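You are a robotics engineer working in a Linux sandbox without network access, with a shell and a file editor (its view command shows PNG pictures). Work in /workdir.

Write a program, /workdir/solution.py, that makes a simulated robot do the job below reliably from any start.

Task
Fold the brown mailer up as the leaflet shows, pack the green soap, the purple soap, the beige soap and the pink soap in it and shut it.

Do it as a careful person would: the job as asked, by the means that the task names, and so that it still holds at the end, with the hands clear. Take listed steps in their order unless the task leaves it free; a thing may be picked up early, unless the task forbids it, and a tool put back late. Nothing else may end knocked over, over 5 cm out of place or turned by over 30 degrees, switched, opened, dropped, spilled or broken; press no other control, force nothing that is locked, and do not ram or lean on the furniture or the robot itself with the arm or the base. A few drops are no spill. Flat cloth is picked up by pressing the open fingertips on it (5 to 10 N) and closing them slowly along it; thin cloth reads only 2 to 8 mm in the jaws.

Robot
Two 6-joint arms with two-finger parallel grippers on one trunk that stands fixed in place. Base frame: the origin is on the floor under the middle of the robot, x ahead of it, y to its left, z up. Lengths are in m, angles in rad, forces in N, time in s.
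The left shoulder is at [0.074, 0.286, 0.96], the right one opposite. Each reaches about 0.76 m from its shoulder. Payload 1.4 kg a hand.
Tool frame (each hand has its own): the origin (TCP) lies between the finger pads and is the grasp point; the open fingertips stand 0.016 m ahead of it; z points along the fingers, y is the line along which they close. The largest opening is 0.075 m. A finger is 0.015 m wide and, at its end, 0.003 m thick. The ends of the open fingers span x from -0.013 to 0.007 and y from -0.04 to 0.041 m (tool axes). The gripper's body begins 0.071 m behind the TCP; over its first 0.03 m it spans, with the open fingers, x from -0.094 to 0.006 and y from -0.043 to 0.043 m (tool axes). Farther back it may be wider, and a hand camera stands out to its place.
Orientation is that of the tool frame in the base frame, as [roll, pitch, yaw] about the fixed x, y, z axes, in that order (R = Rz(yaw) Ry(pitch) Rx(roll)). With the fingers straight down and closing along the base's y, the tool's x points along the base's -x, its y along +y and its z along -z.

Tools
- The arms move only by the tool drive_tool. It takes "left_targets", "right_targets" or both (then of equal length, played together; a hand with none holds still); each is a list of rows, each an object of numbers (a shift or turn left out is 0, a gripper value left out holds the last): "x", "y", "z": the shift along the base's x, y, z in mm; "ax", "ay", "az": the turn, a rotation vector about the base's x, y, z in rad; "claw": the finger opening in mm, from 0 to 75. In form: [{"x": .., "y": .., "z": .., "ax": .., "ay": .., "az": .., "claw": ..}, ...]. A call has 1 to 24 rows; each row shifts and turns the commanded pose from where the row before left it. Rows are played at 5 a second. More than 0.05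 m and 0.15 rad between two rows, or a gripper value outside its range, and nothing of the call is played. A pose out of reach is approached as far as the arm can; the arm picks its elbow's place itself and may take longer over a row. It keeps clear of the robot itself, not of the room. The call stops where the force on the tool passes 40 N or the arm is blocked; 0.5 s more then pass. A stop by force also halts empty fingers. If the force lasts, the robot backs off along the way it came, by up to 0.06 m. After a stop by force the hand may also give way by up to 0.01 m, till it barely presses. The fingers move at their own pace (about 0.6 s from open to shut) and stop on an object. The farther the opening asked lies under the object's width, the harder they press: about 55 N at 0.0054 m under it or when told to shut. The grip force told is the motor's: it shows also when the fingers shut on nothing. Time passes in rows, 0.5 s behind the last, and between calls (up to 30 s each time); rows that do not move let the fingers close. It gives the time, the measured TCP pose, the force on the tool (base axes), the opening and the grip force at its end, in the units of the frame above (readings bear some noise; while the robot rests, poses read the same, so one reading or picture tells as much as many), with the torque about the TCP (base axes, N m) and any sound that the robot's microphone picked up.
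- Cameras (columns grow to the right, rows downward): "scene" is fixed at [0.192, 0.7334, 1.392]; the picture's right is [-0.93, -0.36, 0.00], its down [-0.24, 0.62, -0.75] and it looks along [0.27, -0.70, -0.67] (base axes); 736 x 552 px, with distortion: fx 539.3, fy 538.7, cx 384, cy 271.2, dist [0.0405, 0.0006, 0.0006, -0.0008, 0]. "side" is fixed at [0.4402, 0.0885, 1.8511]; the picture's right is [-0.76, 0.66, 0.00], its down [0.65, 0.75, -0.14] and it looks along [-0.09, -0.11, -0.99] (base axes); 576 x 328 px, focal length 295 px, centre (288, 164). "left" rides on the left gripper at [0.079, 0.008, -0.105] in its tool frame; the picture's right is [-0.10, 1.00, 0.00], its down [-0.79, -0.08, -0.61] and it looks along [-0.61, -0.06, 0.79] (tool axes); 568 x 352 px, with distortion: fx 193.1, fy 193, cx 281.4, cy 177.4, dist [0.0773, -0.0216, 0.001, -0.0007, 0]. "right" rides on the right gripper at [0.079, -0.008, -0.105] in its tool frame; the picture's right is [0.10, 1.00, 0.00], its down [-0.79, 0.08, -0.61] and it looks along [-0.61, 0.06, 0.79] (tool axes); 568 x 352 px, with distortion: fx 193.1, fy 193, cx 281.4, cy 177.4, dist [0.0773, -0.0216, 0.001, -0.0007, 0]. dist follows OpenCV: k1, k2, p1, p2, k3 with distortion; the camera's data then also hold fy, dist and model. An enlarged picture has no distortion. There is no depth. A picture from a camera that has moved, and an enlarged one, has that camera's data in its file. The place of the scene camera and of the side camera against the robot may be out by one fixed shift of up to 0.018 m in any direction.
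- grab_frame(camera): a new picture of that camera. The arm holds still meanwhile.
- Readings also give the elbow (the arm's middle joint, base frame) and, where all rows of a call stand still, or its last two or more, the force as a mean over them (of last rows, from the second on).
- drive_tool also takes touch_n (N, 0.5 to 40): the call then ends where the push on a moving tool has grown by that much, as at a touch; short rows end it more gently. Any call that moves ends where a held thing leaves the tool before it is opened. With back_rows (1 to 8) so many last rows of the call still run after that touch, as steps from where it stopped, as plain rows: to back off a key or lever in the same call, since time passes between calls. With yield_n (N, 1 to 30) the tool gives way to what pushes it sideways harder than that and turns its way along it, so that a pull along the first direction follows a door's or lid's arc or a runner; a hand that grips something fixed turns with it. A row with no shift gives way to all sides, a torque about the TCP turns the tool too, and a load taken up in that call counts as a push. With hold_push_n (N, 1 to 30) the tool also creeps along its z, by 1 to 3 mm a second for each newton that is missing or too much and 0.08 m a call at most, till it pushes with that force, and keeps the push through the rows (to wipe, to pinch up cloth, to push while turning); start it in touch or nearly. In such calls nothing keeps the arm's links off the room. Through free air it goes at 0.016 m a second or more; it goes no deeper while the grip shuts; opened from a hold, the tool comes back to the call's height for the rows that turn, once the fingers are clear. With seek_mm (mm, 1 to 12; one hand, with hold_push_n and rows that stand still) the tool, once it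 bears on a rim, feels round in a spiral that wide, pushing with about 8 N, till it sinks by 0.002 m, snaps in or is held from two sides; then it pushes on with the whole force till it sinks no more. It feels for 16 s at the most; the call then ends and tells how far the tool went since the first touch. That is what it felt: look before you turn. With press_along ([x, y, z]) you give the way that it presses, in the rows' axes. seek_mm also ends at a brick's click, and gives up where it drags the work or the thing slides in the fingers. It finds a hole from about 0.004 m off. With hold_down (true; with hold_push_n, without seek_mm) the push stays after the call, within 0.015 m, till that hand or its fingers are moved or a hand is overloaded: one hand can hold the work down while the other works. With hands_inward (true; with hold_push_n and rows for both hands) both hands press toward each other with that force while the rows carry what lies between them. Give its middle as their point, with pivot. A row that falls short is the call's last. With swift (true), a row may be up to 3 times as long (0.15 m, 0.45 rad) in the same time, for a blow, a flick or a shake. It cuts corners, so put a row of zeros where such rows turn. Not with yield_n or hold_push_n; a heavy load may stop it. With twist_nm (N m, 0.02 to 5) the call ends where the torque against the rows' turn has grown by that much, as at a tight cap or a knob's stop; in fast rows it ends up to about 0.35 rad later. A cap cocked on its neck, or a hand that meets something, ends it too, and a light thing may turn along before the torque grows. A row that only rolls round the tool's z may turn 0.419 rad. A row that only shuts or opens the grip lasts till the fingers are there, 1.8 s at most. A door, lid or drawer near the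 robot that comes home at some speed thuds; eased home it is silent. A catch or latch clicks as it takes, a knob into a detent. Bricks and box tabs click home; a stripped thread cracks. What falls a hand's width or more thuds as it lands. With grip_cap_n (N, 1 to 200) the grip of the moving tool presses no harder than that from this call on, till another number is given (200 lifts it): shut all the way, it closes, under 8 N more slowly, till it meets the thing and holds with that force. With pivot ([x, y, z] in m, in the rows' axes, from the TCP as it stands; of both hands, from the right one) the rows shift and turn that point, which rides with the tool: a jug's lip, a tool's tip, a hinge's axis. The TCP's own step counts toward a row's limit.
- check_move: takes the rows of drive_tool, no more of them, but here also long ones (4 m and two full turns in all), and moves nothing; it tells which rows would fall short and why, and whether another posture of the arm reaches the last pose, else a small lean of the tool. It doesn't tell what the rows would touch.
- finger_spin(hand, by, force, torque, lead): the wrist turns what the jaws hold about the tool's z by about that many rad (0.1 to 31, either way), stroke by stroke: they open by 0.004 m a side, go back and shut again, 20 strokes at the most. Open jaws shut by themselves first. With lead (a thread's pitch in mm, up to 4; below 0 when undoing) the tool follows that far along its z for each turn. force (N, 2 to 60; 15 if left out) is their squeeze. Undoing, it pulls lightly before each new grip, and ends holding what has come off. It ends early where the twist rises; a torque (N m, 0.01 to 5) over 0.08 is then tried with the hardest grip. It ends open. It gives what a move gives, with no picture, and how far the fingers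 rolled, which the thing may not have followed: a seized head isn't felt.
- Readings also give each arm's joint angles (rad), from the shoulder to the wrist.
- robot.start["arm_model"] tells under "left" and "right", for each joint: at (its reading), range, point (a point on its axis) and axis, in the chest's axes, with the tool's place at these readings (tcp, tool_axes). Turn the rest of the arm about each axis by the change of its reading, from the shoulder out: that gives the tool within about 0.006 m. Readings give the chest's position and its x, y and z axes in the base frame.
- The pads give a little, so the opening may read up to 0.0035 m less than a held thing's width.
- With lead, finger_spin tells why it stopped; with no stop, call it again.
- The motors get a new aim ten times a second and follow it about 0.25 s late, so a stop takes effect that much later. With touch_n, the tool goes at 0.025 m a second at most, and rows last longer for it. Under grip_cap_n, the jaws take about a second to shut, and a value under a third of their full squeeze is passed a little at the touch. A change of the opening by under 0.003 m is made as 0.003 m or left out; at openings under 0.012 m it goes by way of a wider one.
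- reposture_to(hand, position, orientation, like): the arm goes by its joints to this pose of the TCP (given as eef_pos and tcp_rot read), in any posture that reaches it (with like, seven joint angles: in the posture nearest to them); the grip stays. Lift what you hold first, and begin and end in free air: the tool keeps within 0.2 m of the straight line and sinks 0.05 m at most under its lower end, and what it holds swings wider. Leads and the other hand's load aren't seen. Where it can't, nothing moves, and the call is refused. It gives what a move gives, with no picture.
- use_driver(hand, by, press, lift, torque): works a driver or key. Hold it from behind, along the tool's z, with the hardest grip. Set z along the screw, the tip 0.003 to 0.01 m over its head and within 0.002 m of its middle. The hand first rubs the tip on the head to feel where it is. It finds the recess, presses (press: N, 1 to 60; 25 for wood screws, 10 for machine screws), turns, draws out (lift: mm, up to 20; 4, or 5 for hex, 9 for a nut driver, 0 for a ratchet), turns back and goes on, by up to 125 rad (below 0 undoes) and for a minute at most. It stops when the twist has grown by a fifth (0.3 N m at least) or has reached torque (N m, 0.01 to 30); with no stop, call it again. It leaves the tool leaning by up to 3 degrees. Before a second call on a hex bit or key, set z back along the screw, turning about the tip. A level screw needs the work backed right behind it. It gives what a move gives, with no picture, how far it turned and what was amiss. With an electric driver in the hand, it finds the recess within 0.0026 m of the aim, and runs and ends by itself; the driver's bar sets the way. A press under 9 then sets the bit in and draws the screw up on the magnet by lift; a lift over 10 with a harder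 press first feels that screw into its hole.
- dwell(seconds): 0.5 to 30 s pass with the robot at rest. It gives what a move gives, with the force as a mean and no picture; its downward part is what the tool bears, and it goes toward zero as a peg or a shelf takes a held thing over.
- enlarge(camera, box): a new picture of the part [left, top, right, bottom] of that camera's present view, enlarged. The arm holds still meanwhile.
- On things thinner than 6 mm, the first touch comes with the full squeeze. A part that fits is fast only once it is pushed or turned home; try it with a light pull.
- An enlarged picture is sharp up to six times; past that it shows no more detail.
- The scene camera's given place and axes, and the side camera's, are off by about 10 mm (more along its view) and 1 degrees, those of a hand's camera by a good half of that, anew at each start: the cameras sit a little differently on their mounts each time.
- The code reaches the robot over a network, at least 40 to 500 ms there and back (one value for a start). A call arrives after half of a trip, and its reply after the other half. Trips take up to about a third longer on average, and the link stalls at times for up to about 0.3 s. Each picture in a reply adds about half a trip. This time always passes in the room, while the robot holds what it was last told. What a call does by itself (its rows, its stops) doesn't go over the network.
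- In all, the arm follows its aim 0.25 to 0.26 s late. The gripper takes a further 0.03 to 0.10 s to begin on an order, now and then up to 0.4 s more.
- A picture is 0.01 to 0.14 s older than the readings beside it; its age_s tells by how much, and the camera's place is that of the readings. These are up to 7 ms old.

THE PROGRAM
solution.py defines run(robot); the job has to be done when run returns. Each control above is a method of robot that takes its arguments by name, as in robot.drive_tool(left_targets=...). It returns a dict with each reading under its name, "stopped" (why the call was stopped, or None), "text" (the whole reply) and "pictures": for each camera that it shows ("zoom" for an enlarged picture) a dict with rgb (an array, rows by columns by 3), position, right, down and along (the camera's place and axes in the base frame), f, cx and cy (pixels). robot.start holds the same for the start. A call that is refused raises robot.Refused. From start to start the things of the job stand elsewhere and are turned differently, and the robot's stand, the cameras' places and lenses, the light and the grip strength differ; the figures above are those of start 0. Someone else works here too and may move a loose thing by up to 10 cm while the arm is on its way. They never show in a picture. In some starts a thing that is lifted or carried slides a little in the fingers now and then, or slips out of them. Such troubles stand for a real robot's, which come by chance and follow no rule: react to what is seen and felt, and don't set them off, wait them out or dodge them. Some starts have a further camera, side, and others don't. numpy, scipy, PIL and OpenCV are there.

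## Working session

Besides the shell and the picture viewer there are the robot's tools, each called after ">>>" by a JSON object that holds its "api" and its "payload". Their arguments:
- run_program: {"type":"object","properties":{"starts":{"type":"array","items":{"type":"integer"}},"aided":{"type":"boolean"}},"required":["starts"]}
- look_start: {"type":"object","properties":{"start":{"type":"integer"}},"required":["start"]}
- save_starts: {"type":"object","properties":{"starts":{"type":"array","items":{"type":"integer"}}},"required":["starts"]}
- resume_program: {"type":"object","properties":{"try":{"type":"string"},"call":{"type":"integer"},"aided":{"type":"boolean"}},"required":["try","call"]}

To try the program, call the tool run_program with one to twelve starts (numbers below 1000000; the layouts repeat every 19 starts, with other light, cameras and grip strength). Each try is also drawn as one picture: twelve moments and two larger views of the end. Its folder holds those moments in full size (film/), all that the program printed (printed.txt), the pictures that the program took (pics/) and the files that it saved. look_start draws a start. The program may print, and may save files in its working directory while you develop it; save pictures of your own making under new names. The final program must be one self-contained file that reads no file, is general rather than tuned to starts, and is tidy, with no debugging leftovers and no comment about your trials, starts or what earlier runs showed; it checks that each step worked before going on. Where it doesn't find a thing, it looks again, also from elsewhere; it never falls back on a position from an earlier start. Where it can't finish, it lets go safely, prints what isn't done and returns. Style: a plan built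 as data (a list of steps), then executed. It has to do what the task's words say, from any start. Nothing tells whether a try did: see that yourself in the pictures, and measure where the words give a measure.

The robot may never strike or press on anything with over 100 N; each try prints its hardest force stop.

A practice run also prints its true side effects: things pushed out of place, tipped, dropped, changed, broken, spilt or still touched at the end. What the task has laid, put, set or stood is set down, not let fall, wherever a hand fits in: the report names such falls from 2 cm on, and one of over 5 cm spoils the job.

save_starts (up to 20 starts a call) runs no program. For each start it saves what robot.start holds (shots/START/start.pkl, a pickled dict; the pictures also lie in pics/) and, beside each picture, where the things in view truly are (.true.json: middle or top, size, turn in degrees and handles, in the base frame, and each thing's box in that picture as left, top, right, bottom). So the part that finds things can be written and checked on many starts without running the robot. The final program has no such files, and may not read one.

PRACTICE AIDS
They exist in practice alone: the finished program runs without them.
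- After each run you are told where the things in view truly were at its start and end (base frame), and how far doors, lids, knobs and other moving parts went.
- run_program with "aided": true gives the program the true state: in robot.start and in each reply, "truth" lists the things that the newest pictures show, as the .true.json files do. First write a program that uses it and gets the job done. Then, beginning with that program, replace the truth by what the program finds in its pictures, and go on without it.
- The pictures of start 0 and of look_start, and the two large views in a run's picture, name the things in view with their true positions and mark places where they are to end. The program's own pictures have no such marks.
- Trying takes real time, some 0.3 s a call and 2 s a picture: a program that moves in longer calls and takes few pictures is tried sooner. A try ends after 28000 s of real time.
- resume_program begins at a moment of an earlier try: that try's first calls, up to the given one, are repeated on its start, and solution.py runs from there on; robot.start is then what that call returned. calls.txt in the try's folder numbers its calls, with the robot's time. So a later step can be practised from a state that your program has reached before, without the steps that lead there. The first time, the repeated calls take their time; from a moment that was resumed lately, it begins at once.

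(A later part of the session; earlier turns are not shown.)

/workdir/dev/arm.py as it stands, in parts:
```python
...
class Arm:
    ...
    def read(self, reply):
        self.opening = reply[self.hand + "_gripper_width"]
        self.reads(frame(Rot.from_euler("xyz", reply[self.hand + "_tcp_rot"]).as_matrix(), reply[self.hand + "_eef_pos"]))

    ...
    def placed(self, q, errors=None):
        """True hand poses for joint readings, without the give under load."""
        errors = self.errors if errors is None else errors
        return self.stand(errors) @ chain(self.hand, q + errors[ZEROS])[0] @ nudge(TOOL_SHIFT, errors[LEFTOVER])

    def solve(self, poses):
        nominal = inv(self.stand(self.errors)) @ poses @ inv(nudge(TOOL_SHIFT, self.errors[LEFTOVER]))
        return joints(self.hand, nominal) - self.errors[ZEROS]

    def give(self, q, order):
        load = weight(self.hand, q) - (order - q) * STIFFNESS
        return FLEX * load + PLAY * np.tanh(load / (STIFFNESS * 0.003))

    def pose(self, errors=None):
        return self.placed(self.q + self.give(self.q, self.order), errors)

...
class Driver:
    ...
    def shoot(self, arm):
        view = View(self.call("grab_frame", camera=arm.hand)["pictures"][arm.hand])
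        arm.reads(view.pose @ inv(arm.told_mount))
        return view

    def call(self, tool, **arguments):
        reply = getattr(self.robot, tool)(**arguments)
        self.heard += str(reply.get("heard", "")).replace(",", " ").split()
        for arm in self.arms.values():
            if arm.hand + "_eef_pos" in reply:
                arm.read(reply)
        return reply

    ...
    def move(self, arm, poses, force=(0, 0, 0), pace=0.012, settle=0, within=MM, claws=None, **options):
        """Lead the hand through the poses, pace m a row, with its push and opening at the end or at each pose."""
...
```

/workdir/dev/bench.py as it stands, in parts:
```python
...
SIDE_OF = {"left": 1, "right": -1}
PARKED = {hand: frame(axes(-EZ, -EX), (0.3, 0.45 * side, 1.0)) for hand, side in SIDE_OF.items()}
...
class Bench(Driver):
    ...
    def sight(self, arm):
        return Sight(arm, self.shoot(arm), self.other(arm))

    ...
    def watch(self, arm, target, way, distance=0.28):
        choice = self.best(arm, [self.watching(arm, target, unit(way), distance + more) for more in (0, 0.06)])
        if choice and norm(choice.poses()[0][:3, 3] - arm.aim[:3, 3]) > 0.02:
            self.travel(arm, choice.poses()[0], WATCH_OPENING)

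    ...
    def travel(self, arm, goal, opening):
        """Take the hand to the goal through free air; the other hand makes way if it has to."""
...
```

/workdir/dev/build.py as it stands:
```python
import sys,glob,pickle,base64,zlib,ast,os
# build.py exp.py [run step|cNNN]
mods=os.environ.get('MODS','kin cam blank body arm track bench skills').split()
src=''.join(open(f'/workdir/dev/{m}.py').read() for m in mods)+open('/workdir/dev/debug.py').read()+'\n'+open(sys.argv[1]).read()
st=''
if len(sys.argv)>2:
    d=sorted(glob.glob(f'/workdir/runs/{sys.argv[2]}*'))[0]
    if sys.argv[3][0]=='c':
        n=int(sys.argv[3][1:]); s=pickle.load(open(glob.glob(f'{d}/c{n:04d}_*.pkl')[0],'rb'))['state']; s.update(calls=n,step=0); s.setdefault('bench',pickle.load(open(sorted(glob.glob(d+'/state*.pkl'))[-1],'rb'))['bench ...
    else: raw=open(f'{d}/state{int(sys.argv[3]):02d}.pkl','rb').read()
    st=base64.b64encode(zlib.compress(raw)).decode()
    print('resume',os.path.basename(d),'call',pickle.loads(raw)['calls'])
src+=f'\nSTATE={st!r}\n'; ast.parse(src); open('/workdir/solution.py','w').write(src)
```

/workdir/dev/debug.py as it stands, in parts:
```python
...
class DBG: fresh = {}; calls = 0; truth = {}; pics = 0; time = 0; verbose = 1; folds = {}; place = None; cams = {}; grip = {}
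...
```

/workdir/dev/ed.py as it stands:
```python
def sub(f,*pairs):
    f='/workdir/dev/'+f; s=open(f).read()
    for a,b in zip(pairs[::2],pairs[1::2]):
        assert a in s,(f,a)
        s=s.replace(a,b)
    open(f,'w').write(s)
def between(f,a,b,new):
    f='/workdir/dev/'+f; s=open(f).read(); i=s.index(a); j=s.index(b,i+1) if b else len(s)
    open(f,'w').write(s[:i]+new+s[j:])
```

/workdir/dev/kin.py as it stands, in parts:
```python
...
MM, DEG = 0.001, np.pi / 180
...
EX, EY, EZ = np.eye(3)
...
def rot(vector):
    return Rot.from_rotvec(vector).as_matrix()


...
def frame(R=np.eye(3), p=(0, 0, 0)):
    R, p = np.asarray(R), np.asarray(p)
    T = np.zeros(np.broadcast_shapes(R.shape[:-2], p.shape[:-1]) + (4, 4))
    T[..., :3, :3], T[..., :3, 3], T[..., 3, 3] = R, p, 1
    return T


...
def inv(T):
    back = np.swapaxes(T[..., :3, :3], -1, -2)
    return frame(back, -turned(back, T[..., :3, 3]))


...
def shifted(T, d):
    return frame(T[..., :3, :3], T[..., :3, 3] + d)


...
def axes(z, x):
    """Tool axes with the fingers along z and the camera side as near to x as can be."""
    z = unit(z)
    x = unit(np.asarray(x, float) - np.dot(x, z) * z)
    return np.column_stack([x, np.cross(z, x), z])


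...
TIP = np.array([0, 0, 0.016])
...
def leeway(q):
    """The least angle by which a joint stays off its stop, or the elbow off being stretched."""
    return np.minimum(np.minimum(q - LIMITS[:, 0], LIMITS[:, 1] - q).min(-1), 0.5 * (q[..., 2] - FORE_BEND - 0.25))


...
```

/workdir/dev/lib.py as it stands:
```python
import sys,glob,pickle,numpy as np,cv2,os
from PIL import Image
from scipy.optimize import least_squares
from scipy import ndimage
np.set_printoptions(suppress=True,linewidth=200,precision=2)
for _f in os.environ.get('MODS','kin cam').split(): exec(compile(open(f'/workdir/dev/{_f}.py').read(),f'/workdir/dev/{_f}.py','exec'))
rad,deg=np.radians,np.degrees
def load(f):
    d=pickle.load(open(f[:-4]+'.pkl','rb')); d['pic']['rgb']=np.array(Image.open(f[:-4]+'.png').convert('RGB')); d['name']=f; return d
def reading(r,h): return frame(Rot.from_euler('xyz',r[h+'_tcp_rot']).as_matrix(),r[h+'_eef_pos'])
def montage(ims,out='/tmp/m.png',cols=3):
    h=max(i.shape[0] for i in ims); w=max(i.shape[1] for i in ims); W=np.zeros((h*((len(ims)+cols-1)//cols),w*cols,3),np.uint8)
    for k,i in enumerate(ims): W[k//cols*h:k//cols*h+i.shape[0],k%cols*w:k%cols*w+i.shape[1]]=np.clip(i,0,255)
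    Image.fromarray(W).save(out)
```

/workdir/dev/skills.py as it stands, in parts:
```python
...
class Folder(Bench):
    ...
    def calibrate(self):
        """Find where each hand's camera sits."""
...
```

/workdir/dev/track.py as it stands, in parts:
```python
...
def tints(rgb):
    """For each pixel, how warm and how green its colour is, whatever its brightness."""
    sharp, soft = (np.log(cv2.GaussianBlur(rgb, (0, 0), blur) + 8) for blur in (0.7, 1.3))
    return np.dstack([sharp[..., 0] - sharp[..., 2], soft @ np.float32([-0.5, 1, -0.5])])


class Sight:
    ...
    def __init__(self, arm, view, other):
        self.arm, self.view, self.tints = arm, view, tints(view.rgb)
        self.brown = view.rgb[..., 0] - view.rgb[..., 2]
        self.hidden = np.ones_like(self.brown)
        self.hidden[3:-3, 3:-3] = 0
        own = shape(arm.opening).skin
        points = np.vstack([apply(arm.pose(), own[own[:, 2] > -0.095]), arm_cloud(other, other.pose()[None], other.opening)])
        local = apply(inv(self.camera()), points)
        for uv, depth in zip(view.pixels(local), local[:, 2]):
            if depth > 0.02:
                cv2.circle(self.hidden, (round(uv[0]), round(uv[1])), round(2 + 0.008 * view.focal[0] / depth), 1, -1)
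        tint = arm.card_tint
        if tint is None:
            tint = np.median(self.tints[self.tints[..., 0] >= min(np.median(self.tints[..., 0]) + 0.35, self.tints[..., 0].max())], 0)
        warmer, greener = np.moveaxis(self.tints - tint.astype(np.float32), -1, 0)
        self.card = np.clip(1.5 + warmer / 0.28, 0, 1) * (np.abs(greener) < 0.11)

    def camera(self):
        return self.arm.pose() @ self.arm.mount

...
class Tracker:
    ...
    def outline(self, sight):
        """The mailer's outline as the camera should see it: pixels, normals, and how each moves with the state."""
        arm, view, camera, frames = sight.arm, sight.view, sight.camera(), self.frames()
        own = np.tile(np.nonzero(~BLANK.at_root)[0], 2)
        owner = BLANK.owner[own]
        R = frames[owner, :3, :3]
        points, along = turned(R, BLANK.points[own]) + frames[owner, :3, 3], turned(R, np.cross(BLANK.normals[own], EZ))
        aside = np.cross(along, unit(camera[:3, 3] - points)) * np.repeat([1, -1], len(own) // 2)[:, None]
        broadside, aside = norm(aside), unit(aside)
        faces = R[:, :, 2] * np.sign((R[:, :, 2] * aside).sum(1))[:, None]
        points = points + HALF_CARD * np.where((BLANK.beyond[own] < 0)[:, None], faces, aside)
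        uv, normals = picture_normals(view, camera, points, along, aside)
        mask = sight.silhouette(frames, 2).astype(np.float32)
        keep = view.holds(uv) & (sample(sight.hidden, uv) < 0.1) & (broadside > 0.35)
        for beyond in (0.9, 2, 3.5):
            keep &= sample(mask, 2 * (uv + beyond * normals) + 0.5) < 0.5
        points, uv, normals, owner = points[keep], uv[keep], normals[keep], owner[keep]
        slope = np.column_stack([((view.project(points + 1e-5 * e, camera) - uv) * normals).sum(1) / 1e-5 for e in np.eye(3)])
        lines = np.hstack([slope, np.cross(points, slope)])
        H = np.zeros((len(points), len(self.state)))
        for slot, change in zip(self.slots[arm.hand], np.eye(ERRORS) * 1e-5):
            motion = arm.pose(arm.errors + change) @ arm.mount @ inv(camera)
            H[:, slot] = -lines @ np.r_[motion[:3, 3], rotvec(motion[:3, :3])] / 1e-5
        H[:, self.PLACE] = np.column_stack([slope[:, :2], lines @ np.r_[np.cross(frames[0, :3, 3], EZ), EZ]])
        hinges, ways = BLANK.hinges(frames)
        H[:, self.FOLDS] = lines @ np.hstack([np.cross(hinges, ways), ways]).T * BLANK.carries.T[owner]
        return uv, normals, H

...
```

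View /tmp/m.png

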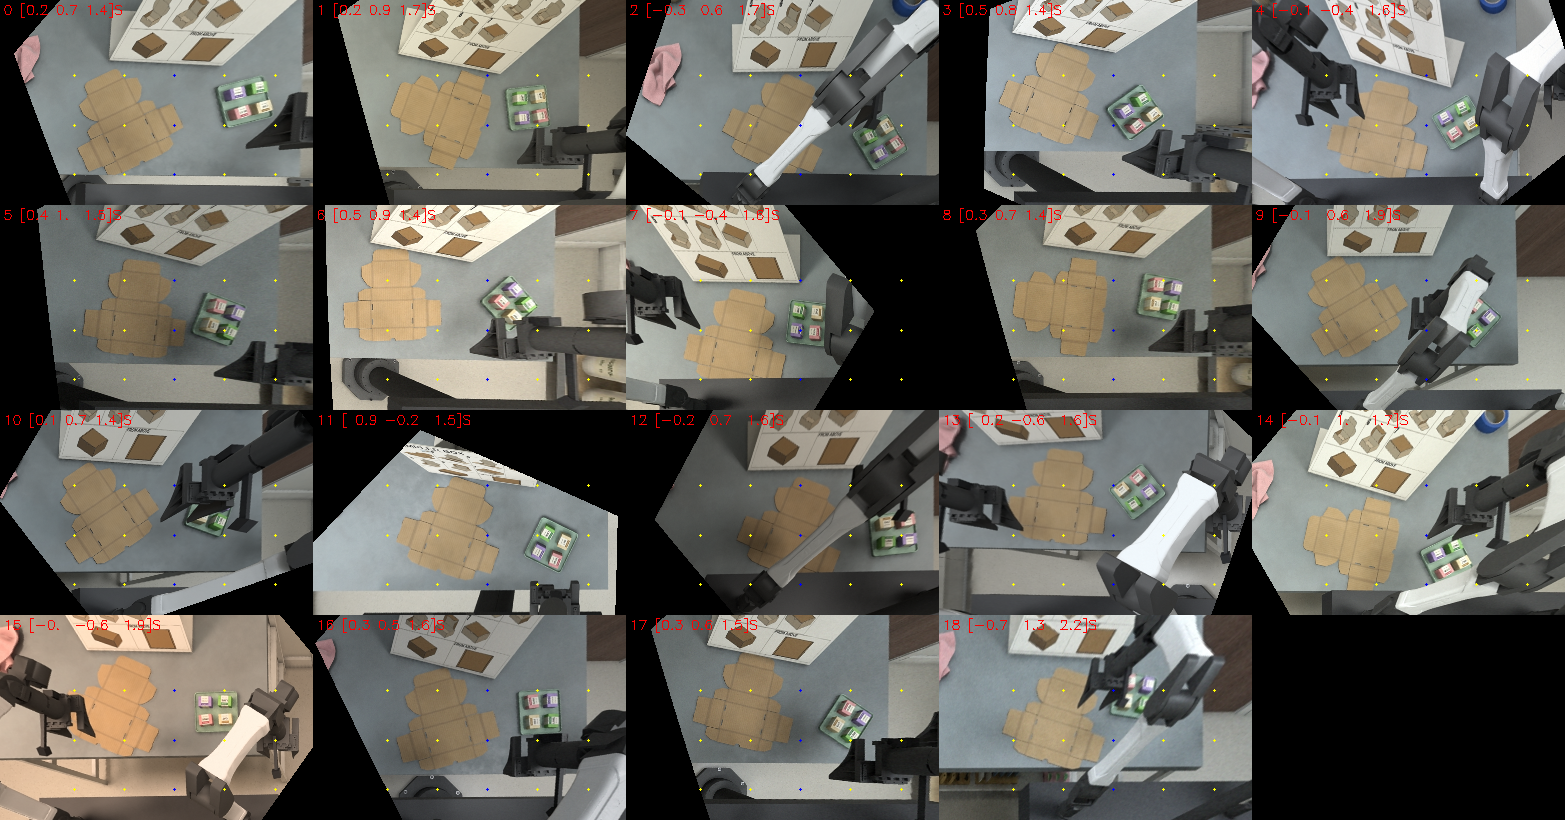

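```bash
cd /workdir; cat > /tmp/p.py <<'EOF'
exec(open('dev/ed.py').read())
sub('track.py',
"self.arm, self.view, self.tints = arm, view, tints(view.rgb)",
"self.arm, self.q, self.view, self.tints = arm, arm.q + arm.give(arm.q, arm.order), view, tints(view.rgb)",
"""    def camera(self):
        return self.arm.pose() @ self.arm.mount""",
"""    def camera(self, errors=None):
        return self.arm.placed(self.q, errors) @ self.arm.mount""",
"motion = arm.pose(arm.errors + change) @ arm.mount @ inv(camera)",
"motion = sight.camera(arm.errors + change) @ inv(camera)")
sub('arm.py',"""    def pose(self, errors=None):
        return self.placed(self.q + self.give(self.q, self.order), errors)""","""    def pose(self):
        return self.placed(self.q + self.give(self.q, self.order))""")
EOF
python3 /tmp/p.py
cat > dev/e4.py <<'EOF'
BENCH=Folder
NO_SURVEY=('explore',)
def explore(b):
    b.calibrate()
    for x,z,tilt in ((0.47,0.98,28),(0.3,1.0,0)):
        for arm in b.arms.values():
            b.move(arm,frame(rot(-EY*tilt*DEG)@axes(-EZ,-EX),(x,0.2*SIDE_OF[arm.hand],z)),pace=0.03,claws=0.07)
        for arm in b.arms.values(): b.shoot(arm)
    pickle.dump(b.call('grab_frame',camera='scene')['pictures']['scene'],open('scene.pkl','wb'))
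    so=[DBG.truth[n+' soap'] for n in ('green','purple','beige','pink')]
    mid=np.mean([s['centre'] for s in so],0); arm=b.arms['right']
    b.tracker.place[:]=2,2,0
    b.move(b.arms['left'],PARKED['left'],pace=0.03)
    b.watch(arm,mid,np.array([0.25,0,-0.9]),0.24); b.shoot(arm)
    for s,lean,lift in ((so[0],30,0),(so[2],42,1)):
        best=None
        for flip in (0,np.pi):
            R=rot(EZ*(s['yaw']*DEG+flip)); turn=R@rot(EX*lean*DEG)@axes(-EZ,-EY); P=frame(turn,np.array(s['centre'])-0.004*EZ-turn@TIP)
            q=arm.solve(P); 
            if best is None or leeway(q)>best[0]: best=(leeway(q),P)
        P=best[1]; print('leeway',best[0])
        if best[0]<0.05: continue
        b.travel(arm,shifted(P,0.1*EZ),0.066); b.move(arm,shifted(P,0.055*EZ),settle=1); b.shoot(arm); b.move(arm,shifted(P,0.1*EZ))
STEPS=[(explore,)]
EOF
python3 dev/build.py dev/e4.py
```

```text
(no output)
```

>>> {"api": "run_program", "payload": {"starts": [0,1,6,7,12,13,15], "aided": true}}

```text
start 0: the program ran to its end; ended at 45 s after 38 calls; force stops 0; side effects: none; picture: runs/061_start0/film.png
truly, at the start (base frame, m): brown mailer middle [0.339, 0.204, 0.741], turned -64.0 degrees; green soap middle [0.52, -0.24, 0.754], turned 100.0 degrees; brown mailer inside top [0.342, 0.206, 0.742], turned -64.0 degrees; purple soap middle [0.5, -0.164, 0.754], turned 103.0 degrees; beige soap middle [0.45, -0.258, 0.754], turned 106.0 degrees; pink soap middle [0.43, -0.182, 0.754], turned 109.0 degrees; brown mailer right front ear middle [0.314, 0.071, 0.741], turned to -0.0 degrees (shut 90.0, open 0.0); brown mailer front wall middle [0.265, 0.168, 0.741], turned to 0.0 degrees (shut 90.0, open 0.0); brown mailer right outer wall middle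 [0.388, 0.102, 0.741], turned to -0.0 degrees (shut 90.0, open 0.0); brown mailer right wall top middle [0.401, 0.076, 0.741], turned to 0.0 degrees (shut 90.0, open 0.0); brown mailer right inner wall middle [0.414, 0.05, 0.741], turned to 0.0 degrees (shut 90.0, open 0.0); brown mailer left front ear middle [0.218, 0.266, 0.741], turned to -0.0 degrees (shut 90.0, open 0.0); brown mailer right back ear middle [0.459, 0.142, 0.741], turned to 0.0 degrees (shut 90.0, open 0.0); brown mailer back wall middle [0.413, 0.24, 0.741], turned to -0.0 degrees (shut 90.0, open 0.0); brown mailer left outer wall middle [0.289, 0.306, 0.741], turned to -0.0 degrees (shut 90.0, open 0.0); brown mailer left wall top middle [0.276, 0.332, 0.741], turned to 0.0 degrees (shut 90.0, open 0.0)
truly, at the end (base frame, m): brown mailer middle [0.339, 0.204, 0.741], turned -64.0 degrees; green soap middle [0.52, -0.24, 0.754], turned 100.0 degrees; brown mailer inside top [0.342, 0.206, 0.742], turned -64.0 degrees; purple soap middle [0.5, -0.164, 0.754], turned 103.0 degrees; beige soap middle [0.45, -0.258, 0.754], turned 106.0 degrees; pink soap middle [0.43, -0.182, 0.754], turned 109.0 degrees; green soap tray middle [0.475, -0.211, 0.745], turned 105.0 degrees; brown mailer left inner wall middle [0.264, 0.358, 0.741], turned to 0.0 degrees (shut 90.0, open 0.0); brown mailer left wall top middle [0.276, 0.332, 0.741], turned to 0.0 degrees (shut 90.0, open 0.0); brown mailer left back ear middle [0.364, 0.337, 0.741], turned to 0.0 degrees (shut 90.0, open 0.0); brown mailer left outer wall middle [0.289, 0.306, 0.741], turned to -0.0 degrees (shut 90.0, open 0.0); brown mailer left lid wing middle [0.445, 0.363, 0.741], turned to 0.0 degrees (shut 90.0, open 0.0); brown mailer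 left front ear middle [0.218, 0.266, 0.741], turned to -0.0 degrees (shut 90.0, open 0.0); brown mailer right inner wall middle [0.414, 0.05, 0.741], turned to 0.0 degrees (shut 90.0, open 0.0); brown mailer back wall middle [0.413, 0.24, 0.741], turned to -0.0 degrees (shut 90.0, open 0.0); brown mailer lid middle [0.486, 0.276, 0.741], turned to -0.0 degrees (shut 90.0, open 0.0)
truly, parts that move: brown mailer right front ear turns from 90 (shut) to 0 (open) degrees: -0 at the start, -0 to -0 on the way, -0 at the end; brown mailer front wall turns from 90 (shut) to 0 (open) degrees: 0 at the start, 0 to 0 on the way, 0 at the end; brown mailer right outer wall turns from 90 (shut) to 0 (open) degrees: -0 at the start, -0 to -0 on the way, -0 at the end; brown mailer right wall top turns from 90 (shut) to 0 (open) degrees: 0 at the start, 0 to 0 on the way, 0 at the end; brown mailer right inner wall turns from 90 (shut) to 0 (open) degrees: 0 at the start, 0 to 0 on the way, 0 at the end; brown mailer left front ear turns from 90 (shut) to 0 (open) degrees: -0 at the start, -0 to -0 on the way, -0 at the end; brown mailer right back ear turns from 90 (shut) to 0 (open) degrees: 0 at the start, 0 to 0 on the way, 0 at the end; brown mailer back wall turns from 90 (shut) to 0 (open) degrees: -0 at the start, -0 to -0 on the way, -0 at the end
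== 0 c0 t0 real0 cpu1 explore
leeway 0.6835152042936663
leeway 0.6281857079150552
== end c38 t45 real35

start 1: the program ran to its end; ended at 48 s after 38 calls; force stops 0; side effects: none; picture: runs/061_start1/film.png
truly, at the start (base frame, m): brown mailer middle [0.437, 0.117, 0.741], turned -19.0 degrees; green soap middle [0.524, -0.123, 0.754], turned -177.0 degrees; brown mailer inside top [0.439, 0.121, 0.742], turned -19.0 degrees; purple soap middle [0.447, -0.133, 0.754], turned -174.0 degrees; beige soap middle [0.533, -0.194, 0.754], turned -171.0 degrees; pink soap middle [0.456, -0.204, 0.754], turned -168.0 degrees; brown mailer left front ear middle [0.308, 0.077, 0.741], turned to -0.0 degrees (shut 90.0, open 0.0); brown mailer left wall top middle [0.303, 0.164, 0.741], turned to 0.0 degrees (shut 90.0, open 0.0); brown mailer left inner wall middle [0.276, 0.174, 0.741], turned to 0.0 degrees (shut 90.0, open 0.0); brown mailer left outer wall middle [0.33, 0.155, 0.741], turned to -0.0 degrees (shut 90.0, open 0.0); brown mailer front wall middle [0.41, 0.04, 0.741], turned to 0.0 degrees (shut 90.0, open 0.0); brown mailer left back ear middle [0.362, 0.23, 0.741], turned to 0.0 degrees (shut 90.0, open 0.0); brown mailer back wall middle [0.465, 0.195, 0.741], turned to -0.0 degrees (shut 90.0, open 0.0); brown mailer right front ear middle [0.513, 0.005, 0.741], turned to -0.0 degrees (shut 90.0, open 0.0); brown mailer left lid wing middle [0.401, 0.305, 0.741], turned to 0.0 degrees (shut 90.0, open 0.0); brown mailer right outer wall middle [0.545, 0.08, 0.741], turned to -0.0 degrees (shut 90.0, open 0.0)
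truly, at the end (base frame, m): brown mailer middle [0.437, 0.117, 0.741], turned -19.0 degrees; green soap middle [0.524, -0.123, 0.754], turned -177.0 degrees; brown mailer inside top [0.439, 0.121, 0.742], turned -19.0 degrees; purple soap middle [0.447, -0.133, 0.754], turned -174.0 degrees; beige soap middle [0.533, -0.194, 0.754], turned -171.0 degrees; pink soap middle [0.456, -0.204, 0.754], turned -168.0 degrees; green soap tray middle [0.49, -0.163, 0.745], turned -173.0 degrees; brown mailer right front ear middle [0.513, 0.005, 0.741], turned to -0.0 degrees (shut 90.0, open 0.0); brown mailer front wall middle [0.41, 0.04, 0.741], turned to 0.0 degrees (shut 90.0, open 0.0); brown mailer right inner wall middle [0.599, 0.061, 0.741], turned to 0.0 degrees (shut 90.0, open 0.0); brown mailer right wall top middle [0.572, 0.07, 0.741], turned to 0.0 degrees (shut 90.0, open 0.0); brown mailer right outer wall middle [0.545, 0.08, 0.741], turned to -0.0 degrees (shut 90.0, open 0.0); brown mailer left lid wing middle [0.401, 0.305, 0.741], turned to 0.0 degrees (shut 90.0, open 0.0); brown mailer left back ear middle [0.362, 0.23, 0.741], turned to 0.0 degrees (shut 90.0, open 0.0); brown mailer tuck flap middle [0.517, 0.345, 0.741], turned to -0.0 degrees (shut 90.0, open 0.0); brown mailer lid middle [0.492, 0.272, 0.741], turned to -0.0 degrees (shut 90.0, open 0.0)
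truly, parts that move: brown mailer left front ear turns from 90 (shut) to 0 (open) degrees: -0 at the start, -0 to -0 on the way, -0 at the end; brown mailer left wall top turns from 90 (shut) to 0 (open) degrees: 0 at the start, 0 to 0 on the way, 0 at the end; brown mailer left inner wall turns from 90 (shut) to 0 (open) degrees: 0 at the start, 0 to 0 on the way, 0 at the end; brown mailer left outer wall turns from 90 (shut) to 0 (open) degrees: -0 at the start, -0 to -0 on the way, -0 at the end; brown mailer front wall turns from 90 (shut) to 0 (open) degrees: 0 at the start, 0 to 0 on the way, 0 at the end; brown mailer left back ear turns from 90 (shut) to 0 (open) degrees: 0 at the start, 0 to 0 on the way, 0 at the end; brown mailer back wall turns from 90 (shut) to 0 (open) degrees: -0 at the start, -0 to -0 on the way, -0 at the end; brown mailer right front ear turns from 90 (shut) to 0 (open) degrees: -0 at the start, -0 to -0 on the way, -0 at the end
== 0 c0 t0 real0 cpu1 explore
leeway 0.360025902855309
leeway 0.27070960055412263
== end c38 t48 real38

start 6: the program ran to its end; ended at 47 s after 38 calls; force stops 0; side effects: none; picture: runs/061_start6/film.png
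truly, at the start (base frame, m): brown mailer middle [0.479, 0.381, 0.741], turned -87.0 degrees; green soap middle [0.525, -0.14, 0.754], turned 38.0 degrees; brown mailer inside top [0.483, 0.381, 0.743], turned -87.0 degrees; purple soap middle [0.582, -0.087, 0.754], turned 41.0 degrees; beige soap middle [0.476, -0.087, 0.754], turned 44.0 degrees; pink soap middle [0.533, -0.034, 0.754], turned 47.0 degrees; brown mailer right front ear middle [0.403, 0.268, 0.741], turned to -0.0 degrees (shut 90.0, open 0.0); brown mailer right outer wall middle [0.484, 0.267, 0.741], turned to -0.0 degrees (shut 90.0, open 0.0); brown mailer right wall top middle [0.485, 0.238, 0.741], turned to 0.0 degrees (shut 90.0, open 0.0); brown mailer front wall middle [0.397, 0.377, 0.741], turned to 0.0 degrees (shut 90.0, open 0.0); brown mailer right inner wall middle [0.486, 0.21, 0.741], turned to 0.0 degrees (shut 90.0, open 0.0); brown mailer right back ear middle [0.565, 0.275, 0.741], turned to -0.0 degrees (shut 90.0, open 0.0); brown mailer left front ear middle [0.393, 0.486, 0.741], turned to -0.0 degrees (shut 90.0, open 0.0); brown mailer back wall middle [0.561, 0.384, 0.741], turned to -0.0 degrees (shut 90.0, open 0.0); brown mailer left outer wall middle [0.474, 0.494, 0.741], turned to -0.0 degrees (shut 90.0, open 0.0); brown mailer right lid wing middle [0.648, 0.291, 0.741], turned to -0.0 degrees (shut 90.0, open 0.0)
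truly, at the end (base frame, m): brown mailer middle [0.479, 0.381, 0.741], turned -87.0 degrees; green soap middle [0.525, -0.14, 0.754], turned 38.0 degrees; brown mailer inside top [0.483, 0.381, 0.743], turned -87.0 degrees; purple soap middle [0.582, -0.087, 0.754], turned 41.0 degrees; beige soap middle [0.476, -0.087, 0.754], turned 44.0 degrees; pink soap middle [0.533, -0.034, 0.754], turned 47.0 degrees; green soap tray middle [0.529, -0.087, 0.745], turned 43.0 degrees; brown mailer left front ear middle [0.393, 0.486, 0.741], turned to -0.0 degrees (shut 90.0, open 0.0); brown mailer front wall middle [0.397, 0.377, 0.741], turned to 0.0 degrees (shut 90.0, open 0.0); brown mailer right inner wall middle [0.486, 0.21, 0.741], turned to 0.0 degrees (shut 90.0, open 0.0); brown mailer left outer wall middle [0.474, 0.494, 0.741], turned to -0.0 degrees (shut 90.0, open 0.0); brown mailer left wall top middle [0.472, 0.523, 0.741], turned to 0.0 degrees (shut 90.0, open 0.0); brown mailer left inner wall middle [0.471, 0.552, 0.741], turned to 0.0 degrees (shut 90.0, open 0.0); brown mailer right front ear middle [0.403, 0.268, 0.741], turned to -0.0 degrees (shut 90.0, open 0.0); brown mailer right wall top middle [0.485, 0.238, 0.741], turned to 0.0 degrees (shut 90.0, open 0.0); brown mailer right outer wall middle [0.484, 0.267, 0.741], turned to -0.0 degrees (shut 90.0, open 0.0)
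truly, parts that move: brown mailer right front ear turns from 90 (shut) to 0 (open) degrees: -0 at the start, -0 to -0 on the way, -0 at the end; brown mailer right outer wall turns from 90 (shut) to 0 (open) degrees: -0 at the start, -0 to -0 on the way, -0 at the end; brown mailer right wall top turns from 90 (shut) to 0 (open) degrees: 0 at the start, 0 to 0 on the way, 0 at the end; brown mailer front wall turns from 90 (shut) to 0 (open) degrees: 0 at the start, 0 to 0 on the way, 0 at the end; brown mailer right inner wall turns from 90 (shut) to 0 (open) degrees: 0 at the start, 0 to 0 on the way, 0 at the end; brown mailer right back ear turns from 90 (shut) to 0 (open) degrees: -0 at the start, -0 to -0 on the way, -0 at the end; brown mailer left front ear turns from 90 (shut) to 0 (open) degrees: -0 at the start, -0 to -0 on the way, -0 at the end; brown mailer back wall turns from 90 (shut) to 0 (open) degrees: -0 at the start, -0 to -0 on the way, -0 at the end
== 0 c0 t0 real0 cpu1 explore
leeway 0.3862849153926903
leeway 0.4805979140479275
== end c38 t46 real35

start 7: the program ran to its end; ended at 44 s after 36 calls; force stops 0; side effects: none; picture: runs/061_start7/film.png
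truly, at the start (base frame, m): brown mailer middle [0.286, 0.258, 0.741], turned -103.0 degrees; green soap middle [0.457, -0.007, 0.754], turned 168.0 degrees; brown mailer inside top [0.289, 0.257, 0.742], turned -103.0 degrees; purple soap middle [0.38, 0.003, 0.754], turned 171.0 degrees; beige soap middle [0.448, -0.079, 0.754], turned 174.0 degrees; pink soap middle [0.371, -0.069, 0.754], turned 177.0 degrees; brown mailer back wall middle [0.366, 0.24, 0.741], turned to -0.0 degrees (shut 90.0, open 0.0); brown mailer front wall middle [0.205, 0.277, 0.741], turned to 0.0 degrees (shut 90.0, open 0.0); brown mailer left outer wall middle [0.311, 0.369, 0.741], turned to -0.0 degrees (shut 90.0, open 0.0); brown mailer right outer wall middle [0.26, 0.147, 0.741], turned to -0.0 degrees (shut 90.0, open 0.0); brown mailer left back ear middle [0.389, 0.346, 0.741], turned to 0.0 degrees (shut 90.0, open 0.0); brown mailer right back ear middle [0.34, 0.134, 0.741], turned to 0.0 degrees (shut 90.0, open 0.0); brown mailer left wall top middle [0.317, 0.397, 0.741], turned to 0.0 degrees (shut 90.0, open 0.0); brown mailer left front ear middle [0.231, 0.382, 0.741], turned to -0.0 degrees (shut 90.0, open 0.0); brown mailer right front ear middle [0.182, 0.17, 0.741], turned to -0.0 degrees (shut 90.0, open 0.0); brown mailer right wall top middle [0.254, 0.119, 0.741], turned to 0.0 degrees (shut 90.0, open 0.0)
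truly, at the end (base frame, m): brown mailer middle [0.286, 0.258, 0.741], turned -103.0 degrees; green soap middle [0.457, -0.007, 0.754], turned 168.0 degrees; brown mailer inside top [0.289, 0.257, 0.742], turned -103.0 degrees; purple soap middle [0.38, 0.003, 0.754], turned 171.0 degrees; beige soap middle [0.448, -0.079, 0.754], turned 174.0 degrees; pink soap middle [0.371, -0.069, 0.754], turned 177.0 degrees; green soap tray middle [0.414, -0.038, 0.745], turned 173.0 degrees; brown mailer right lid wing middle [0.425, 0.127, 0.741], turned to 0.0 degrees (shut 90.0, open 0.0); brown mailer left inner wall middle [0.324, 0.425, 0.741], turned to 0.0 degrees (shut 90.0, open 0.0); brown mailer left wall top middle [0.317, 0.397, 0.741], turned to 0.0 degrees (shut 90.0, open 0.0); brown mailer right back ear middle [0.34, 0.134, 0.741], turned to 0.0 degrees (shut 90.0, open 0.0); brown mailer left outer wall middle [0.311, 0.369, 0.741], turned to -0.0 degrees (shut 90.0, open 0.0); brown mailer left front ear middle [0.231, 0.382, 0.741], turned to -0.0 degrees (shut 90.0, open 0.0); brown mailer right inner wall middle [0.247, 0.091, 0.741], turned to 0.0 degrees (shut 90.0, open 0.0); brown mailer left back ear middle [0.389, 0.346, 0.741], turned to 0.0 degrees (shut 90.0, open 0.0); brown mailer right wall top middle [0.254, 0.119, 0.741], turned to 0.0 degrees (shut 90.0, open 0.0)
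truly, parts that move: brown mailer back wall turns from 90 (shut) to 0 (open) degrees: -0 at the start, -0 to -0 on the way, -0 at the end; brown mailer front wall turns from 90 (shut) to 0 (open) degrees: 0 at the start, 0 to 0 on the way, 0 at the end; brown mailer left outer wall turns from 90 (shut) to 0 (open) degrees: -0 at the start, -0 to -0 on the way, -0 at the end; brown mailer right outer wall turns from 90 (shut) to 0 (open) degrees: -0 at the start, -0 to -0 on the way, -0 at the end; brown mailer left back ear turns from 90 (shut) to 0 (open) degrees: 0 at the start, 0 to 0 on the way, 0 at the end; brown mailer right back ear turns from 90 (shut) to 0 (open) degrees: 0 at the start, 0 to 0 on the way, 0 at the end; brown mailer left wall top turns from 90 (shut) to 0 (open) degrees: 0 at the start, 0 to 0 on the way, 0 at the end; brown mailer left front ear turns from 90 (shut) to 0 (open) degrees: -0 at the start, -0 to -0 on the way, -0 at the end
== 0 c0 t0 real0 cpu1 explore
leeway 0.5281756206727092
leeway 0.6845981087584905
== end c36 t44 real34

start 12: the program ran to its end; ended at 58 s after 38 calls; force stops 0; side effects: none; picture: runs/061_start12/film.png
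truly, at the start (base frame, m): brown mailer middle [0.331, 0.079, 0.741], turned -112.0 degrees; green soap middle [0.327, -0.282, 0.754], turned -89.0 degrees; brown mailer inside top [0.335, 0.078, 0.742], turned -112.0 degrees; purple soap middle [0.335, -0.36, 0.754], turned -86.0 degrees; beige soap middle [0.399, -0.276, 0.754], turned -83.0 degrees; pink soap middle [0.406, -0.353, 0.754], turned -80.0 degrees; brown mailer right outer wall middle [0.289, -0.026, 0.741], turned to -0.0 degrees (shut 90.0, open 0.0); brown mailer right front ear middle [0.216, 0.009, 0.741], turned to -0.0 degrees (shut 90.0, open 0.0); brown mailer right wall top middle [0.278, -0.053, 0.741], turned to 0.0 degrees (shut 90.0, open 0.0); green soap tray middle [0.367, -0.318, 0.745], turned -85.0 degrees; brown mailer front wall middle [0.255, 0.11, 0.741], turned to 0.0 degrees (shut 90.0, open 0.0); brown mailer right inner wall middle [0.267, -0.08, 0.741], turned to 0.0 degrees (shut 90.0, open 0.0); brown mailer right back ear middle [0.366, -0.052, 0.741], turned to 0.0 degrees (shut 90.0, open 0.0); brown mailer back wall middle [0.408, 0.048, 0.741], turned to -0.0 degrees (shut 90.0, open 0.0); brown mailer left front ear middle [0.297, 0.21, 0.741], turned to -0.0 degrees (shut 90.0, open 0.0); brown mailer left outer wall middle [0.374, 0.184, 0.741], turned to -0.0 degrees (shut 90.0, open 0.0)
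truly, at the end (base frame, m): brown mailer middle [0.331, 0.079, 0.741], turned -112.0 degrees; green soap middle [0.327, -0.282, 0.754], turned -89.0 degrees; brown mailer inside top [0.335, 0.078, 0.742], turned -112.0 degrees; purple soap middle [0.335, -0.36, 0.754], turned -86.0 degrees; beige soap middle [0.399, -0.276, 0.754], turned -83.0 degrees; pink soap middle [0.406, -0.353, 0.754], turned -80.0 degrees; green soap tray middle [0.367, -0.318, 0.745], turned -85.0 degrees; brown mailer right lid wing middle [0.449, -0.072, 0.741], turned to 0.0 degrees (shut 90.0, open 0.0); brown mailer right back ear middle [0.366, -0.052, 0.741], turned to 0.0 degrees (shut 90.0, open 0.0); brown mailer right inner wall middle [0.267, -0.08, 0.741], turned to 0.0 degrees (shut 90.0, open 0.0); brown mailer right wall top middle [0.278, -0.053, 0.741], turned to 0.0 degrees (shut 90.0, open 0.0); brown mailer right outer wall middle [0.289, -0.026, 0.741], turned to -0.0 degrees (shut 90.0, open 0.0); brown mailer lid middle [0.483, 0.018, 0.741], turned to -0.0 degrees (shut 90.0, open 0.0); brown mailer tuck flap middle [0.555, -0.011, 0.741], turned to -0.0 degrees (shut 90.0, open 0.0); brown mailer back wall middle [0.408, 0.048, 0.741], turned to -0.0 degrees (shut 90.0, open 0.0); brown mailer left inner wall middle [0.395, 0.238, 0.741], turned to 0.0 degrees (shut 90.0, open 0.0)
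truly, parts that move: brown mailer right outer wall turns from 90 (shut) to 0 (open) degrees: -0 at the start, -0 to -0 on the way, -0 at the end; brown mailer right front ear turns from 90 (shut) to 0 (open) degrees: -0 at the start, -0 to -0 on the way, -0 at the end; brown mailer right wall top turns from 90 (shut) to 0 (open) degrees: 0 at the start, 0 to 0 on the way, 0 at the end; brown mailer front wall turns from 90 (shut) to 0 (open) degrees: 0 at the start, 0 to 0 on the way, 0 at the end; brown mailer right inner wall turns from 90 (shut) to 0 (open) degrees: 0 at the start, 0 to 0 on the way, 0 at the end; brown mailer right back ear turns from 90 (shut) to 0 (open) degrees: 0 at the start, 0 to 0 on the way, 0 at the end; brown mailer back wall turns from 90 (shut) to 0 (open) degrees: -0 at the start, -0 to -0 on the way, -0 at the end; brown mailer left front ear turns from 90 (shut) to 0 (open) degrees: -0 at the start, -0 to -0 on the way, -0 at the end
== 0 c0 t0 real0 cpu1 explore
leeway 0.31081047399768735
leeway 0.39655150410921847
== end c38 t58 real43

start 13: the program ran to its end; ended at 51 s after 38 calls; force stops 0; side effects: none; picture: runs/061_start13/film.png
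truly, at the start (base frame, m): brown mailer middle [0.482, 0.269, 0.741], turned -96.0 degrees; green soap middle [0.527, -0.05, 0.754], turned -55.0 degrees; brown mailer inside top [0.486, 0.268, 0.742], turned -96.0 degrees; purple soap middle [0.577, -0.11, 0.754], turned -52.0 degrees; beige soap middle [0.583, -0.004, 0.754], turned -49.0 degrees; pink soap middle [0.633, -0.064, 0.754], turned -46.0 degrees; brown mailer right front ear middle [0.39, 0.169, 0.741], turned to -0.0 degrees (shut 90.0, open 0.0); brown mailer front wall middle [0.401, 0.278, 0.741], turned to 0.0 degrees (shut 90.0, open 0.0); brown mailer right outer wall middle [0.47, 0.156, 0.741], turned to -0.0 degrees (shut 90.0, open 0.0); brown mailer right wall top middle [0.467, 0.127, 0.741], turned to 0.0 degrees (shut 90.0, open 0.0); brown mailer right inner wall middle [0.463, 0.098, 0.741], turned to 0.0 degrees (shut 90.0, open 0.0); brown mailer left front ear middle [0.414, 0.386, 0.741], turned to -0.0 degrees (shut 90.0, open 0.0); brown mailer right back ear middle [0.551, 0.151, 0.741], turned to 0.0 degrees (shut 90.0, open 0.0); brown mailer back wall middle [0.564, 0.259, 0.741], turned to -0.0 degrees (shut 90.0, open 0.0); brown mailer left outer wall middle [0.495, 0.381, 0.741], turned to -0.0 degrees (shut 90.0, open 0.0); brown mailer left wall top middle [0.498, 0.41, 0.741], turned to 0.0 degrees (shut 90.0, open 0.0)
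truly, at the end (base frame, m): brown mailer middle [0.482, 0.269, 0.741], turned -96.0 degrees; green soap middle [0.527, -0.05, 0.754], turned -55.0 degrees; brown mailer inside top [0.486, 0.268, 0.742], turned -96.0 degrees; purple soap middle [0.577, -0.11, 0.754], turned -52.0 degrees; beige soap middle [0.583, -0.004, 0.754], turned -49.0 degrees; pink soap middle [0.633, -0.064, 0.754], turned -46.0 degrees; green soap tray middle [0.58, -0.057, 0.745], turned -50.0 degrees; brown mailer right inner wall middle [0.463, 0.098, 0.741], turned to 0.0 degrees (shut 90.0, open 0.0); brown mailer right back ear middle [0.551, 0.151, 0.741], turned to 0.0 degrees (shut 90.0, open 0.0); brown mailer right lid wing middle [0.636, 0.154, 0.741], turned to 0.0 degrees (shut 90.0, open 0.0); brown mailer right wall top middle [0.467, 0.127, 0.741], turned to 0.0 degrees (shut 90.0, open 0.0); brown mailer right outer wall middle [0.47, 0.156, 0.741], turned to -0.0 degrees (shut 90.0, open 0.0); brown mailer right front ear middle [0.39, 0.169, 0.741], turned to -0.0 degrees (shut 90.0, open 0.0); brown mailer left front ear middle [0.414, 0.386, 0.741], turned to -0.0 degrees (shut 90.0, open 0.0); brown mailer lid middle [0.645, 0.25, 0.741], turned to -0.0 degrees (shut 90.0, open 0.0); brown mailer back wall middle [0.564, 0.259, 0.741], turned to -0.0 degrees (shut 90.0, open 0.0)
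truly, parts that move: brown mailer right front ear turns from 90 (shut) to 0 (open) degrees: -0 at the start, -0 to -0 on the way, -0 at the end; brown mailer front wall turns from 90 (shut) to 0 (open) degrees: 0 at the start, 0 to 0 on the way, 0 at the end; brown mailer right outer wall turns from 90 (shut) to 0 (open) degrees: -0 at the start, -0 to -0 on the way, -0 at the end; brown mailer right wall top turns from 90 (shut) to 0 (open) degrees: 0 at the start, 0 to 0 on the way, 0 at the end; brown mailer right inner wall turns from 90 (shut) to 0 (open) degrees: 0 at the start, 0 to 0 on the way, 0 at the end; brown mailer left front ear turns from 90 (shut) to 0 (open) degrees: -0 at the start, -0 to -0 on the way, -0 at the end; brown mailer right back ear turns from 90 (shut) to 0 (open) degrees: 0 at the start, 0 to 0 on the way, 0 at the end; brown mailer back wall turns from 90 (shut) to 0 (open) degrees: -0 at the start, -0 to -0 on the way, -0 at the end
== 0 c0 t0 real0 cpu1 explore
leeway 0.4871625911413817
leeway 0.40195904278875383
== end c38 t51 real39

start 15: the program ran to its end; ended at 44 s after 38 calls; force stops 0; side effects: none; picture: runs/061_start15/film.png
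truly, at the start (base frame, m): brown mailer middle [0.487, 0.257, 0.741], turned -115.0 degrees; green soap middle [0.554, -0.214, 0.754], turned 86.0 degrees; brown mailer inside top [0.491, 0.255, 0.742], turned -115.0 degrees; purple soap middle [0.552, -0.136, 0.754], turned 89.0 degrees; beige soap middle [0.482, -0.215, 0.754], turned 92.0 degrees; pink soap middle [0.48, -0.137, 0.754], turned 95.0 degrees; brown mailer right front ear middle [0.368, 0.192, 0.741], turned to -0.0 degrees (shut 90.0, open 0.0); brown mailer right outer wall middle [0.44, 0.154, 0.741], turned to -0.0 degrees (shut 90.0, open 0.0); brown mailer right wall top middle [0.428, 0.127, 0.741], turned to 0.0 degrees (shut 90.0, open 0.0); brown mailer right inner wall middle [0.416, 0.101, 0.741], turned to 0.0 degrees (shut 90.0, open 0.0); brown mailer front wall middle [0.413, 0.291, 0.741], turned to 0.0 degrees (shut 90.0, open 0.0); brown mailer right back ear middle [0.516, 0.124, 0.741], turned to 0.0 degrees (shut 90.0, open 0.0); brown mailer back wall middle [0.563, 0.223, 0.741], turned to -0.0 degrees (shut 90.0, open 0.0); brown mailer left front ear middle [0.459, 0.39, 0.741], turned to -0.0 degrees (shut 90.0, open 0.0); brown mailer left outer wall middle [0.535, 0.36, 0.741], turned to -0.0 degrees (shut 90.0, open 0.0); brown mailer right lid wing middle [0.598, 0.101, 0.741], turned to 0.0 degrees (shut 90.0, open 0.0)
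truly, at the end (base frame, m): brown mailer middle [0.487, 0.257, 0.741], turned -115.0 degrees; green soap middle [0.554, -0.214, 0.754], turned 86.0 degrees; brown mailer inside top [0.491, 0.255, 0.742], turned -115.0 degrees; purple soap middle [0.552, -0.136, 0.754], turned 89.0 degrees; beige soap middle [0.482, -0.215, 0.754], turned 92.0 degrees; pink soap middle [0.48, -0.137, 0.754], turned 95.0 degrees; green soap tray middle [0.517, -0.175, 0.745], turned 91.0 degrees; brown mailer left front ear middle [0.459, 0.39, 0.741], turned to -0.0 degrees (shut 90.0, open 0.0); brown mailer front wall middle [0.413, 0.291, 0.741], turned to 0.0 degrees (shut 90.0, open 0.0); brown mailer right inner wall middle [0.416, 0.101, 0.741], turned to 0.0 degrees (shut 90.0, open 0.0); brown mailer right lid wing middle [0.598, 0.101, 0.741], turned to 0.0 degrees (shut 90.0, open 0.0); brown mailer right back ear middle [0.516, 0.124, 0.741], turned to 0.0 degrees (shut 90.0, open 0.0); brown mailer left outer wall middle [0.535, 0.36, 0.741], turned to -0.0 degrees (shut 90.0, open 0.0); brown mailer left wall top middle [0.547, 0.387, 0.741], turned to 0.0 degrees (shut 90.0, open 0.0); brown mailer right wall top middle [0.428, 0.127, 0.741], turned to 0.0 degrees (shut 90.0, open 0.0); brown mailer left inner wall middle [0.559, 0.413, 0.741], turned to 0.0 degrees (shut 90.0, open 0.0)
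truly, parts that move: brown mailer right front ear turns from 90 (shut) to 0 (open) degrees: -0 at the start, -0 to -0 on the way, -0 at the end; brown mailer right outer wall turns from 90 (shut) to 0 (open) degrees: -0 at the start, -0 to -0 on the way, -0 at the end; brown mailer right wall top turns from 90 (shut) to 0 (open) degrees: 0 at the start, 0 to 0 on the way, 0 at the end; brown mailer right inner wall turns from 90 (shut) to 0 (open) degrees: 0 at the start, 0 to 0 on the way, 0 at the end; brown mailer front wall turns from 90 (shut) to 0 (open) degrees: 0 at the start, 0 to 0 on the way, 0 at the end; brown mailer right back ear turns from 90 (shut) to 0 (open) degrees: 0 at the start, 0 to 0 on the way, 0 at the end; brown mailer back wall turns from 90 (shut) to 0 (open) degrees: -0 at the start, -0 to -0 on the way, -0 at the end; brown mailer left front ear turns from 90 (shut) to 0 (open) degrees: -0 at the start, -0 to -0 on the way, -0 at the end
== 0 c0 t0 real0 cpu1 explore
leeway 0.5699321131712664
leeway 0.7976463515792376
== end c38 t44 real34
```

```bash
cd /workdir; ls runs/061_start0 | tr '\n' ' '; cat >> dev/lib.py <<'EOF'
def shot(f):
    d=pickle.load(open(f,'rb')); d['pic']['rgb']=cv2.imdecode(d['rgb'],1); return d
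EOF
cat > /tmp/s.py <<'EOF'
import sys,os,json; sys.path.insert(0,'/workdir/dev'); os.environ.setdefault('MODS','kin cam blank body arm track bench skills')
from lib import *
ims=[]
for s in (0,6,12,15):
    fs=sorted(glob.glob(f'runs/061_start{s}/c0*.pkl'))
    for f in [fs[i] for i in (6,8,9,11)]: ims.append(cv2.resize(shot(f)['pic']['rgb'],None,fx=0.7,fy=0.7,interpolation=cv2.INTER_AREA))
montage(ims,cols=4); print('ok',len(fs))
EOF
python3 /tmp/s.py
```

```text
c0004_left.pkl c0006_left.pkl c0008_left.pkl c0012_right.pkl c0014_right.pkl c0016_right.pkl c0019_left.pkl c0020_right.pkl c0023_left.pkl c0024_right.pkl c0028_right.pkl c0032_right.pkl c0037_right.pkl calls.txt film film.png pics printed.txt scene.pkl solution.py state00.pkl state01.pkl ok 13
```

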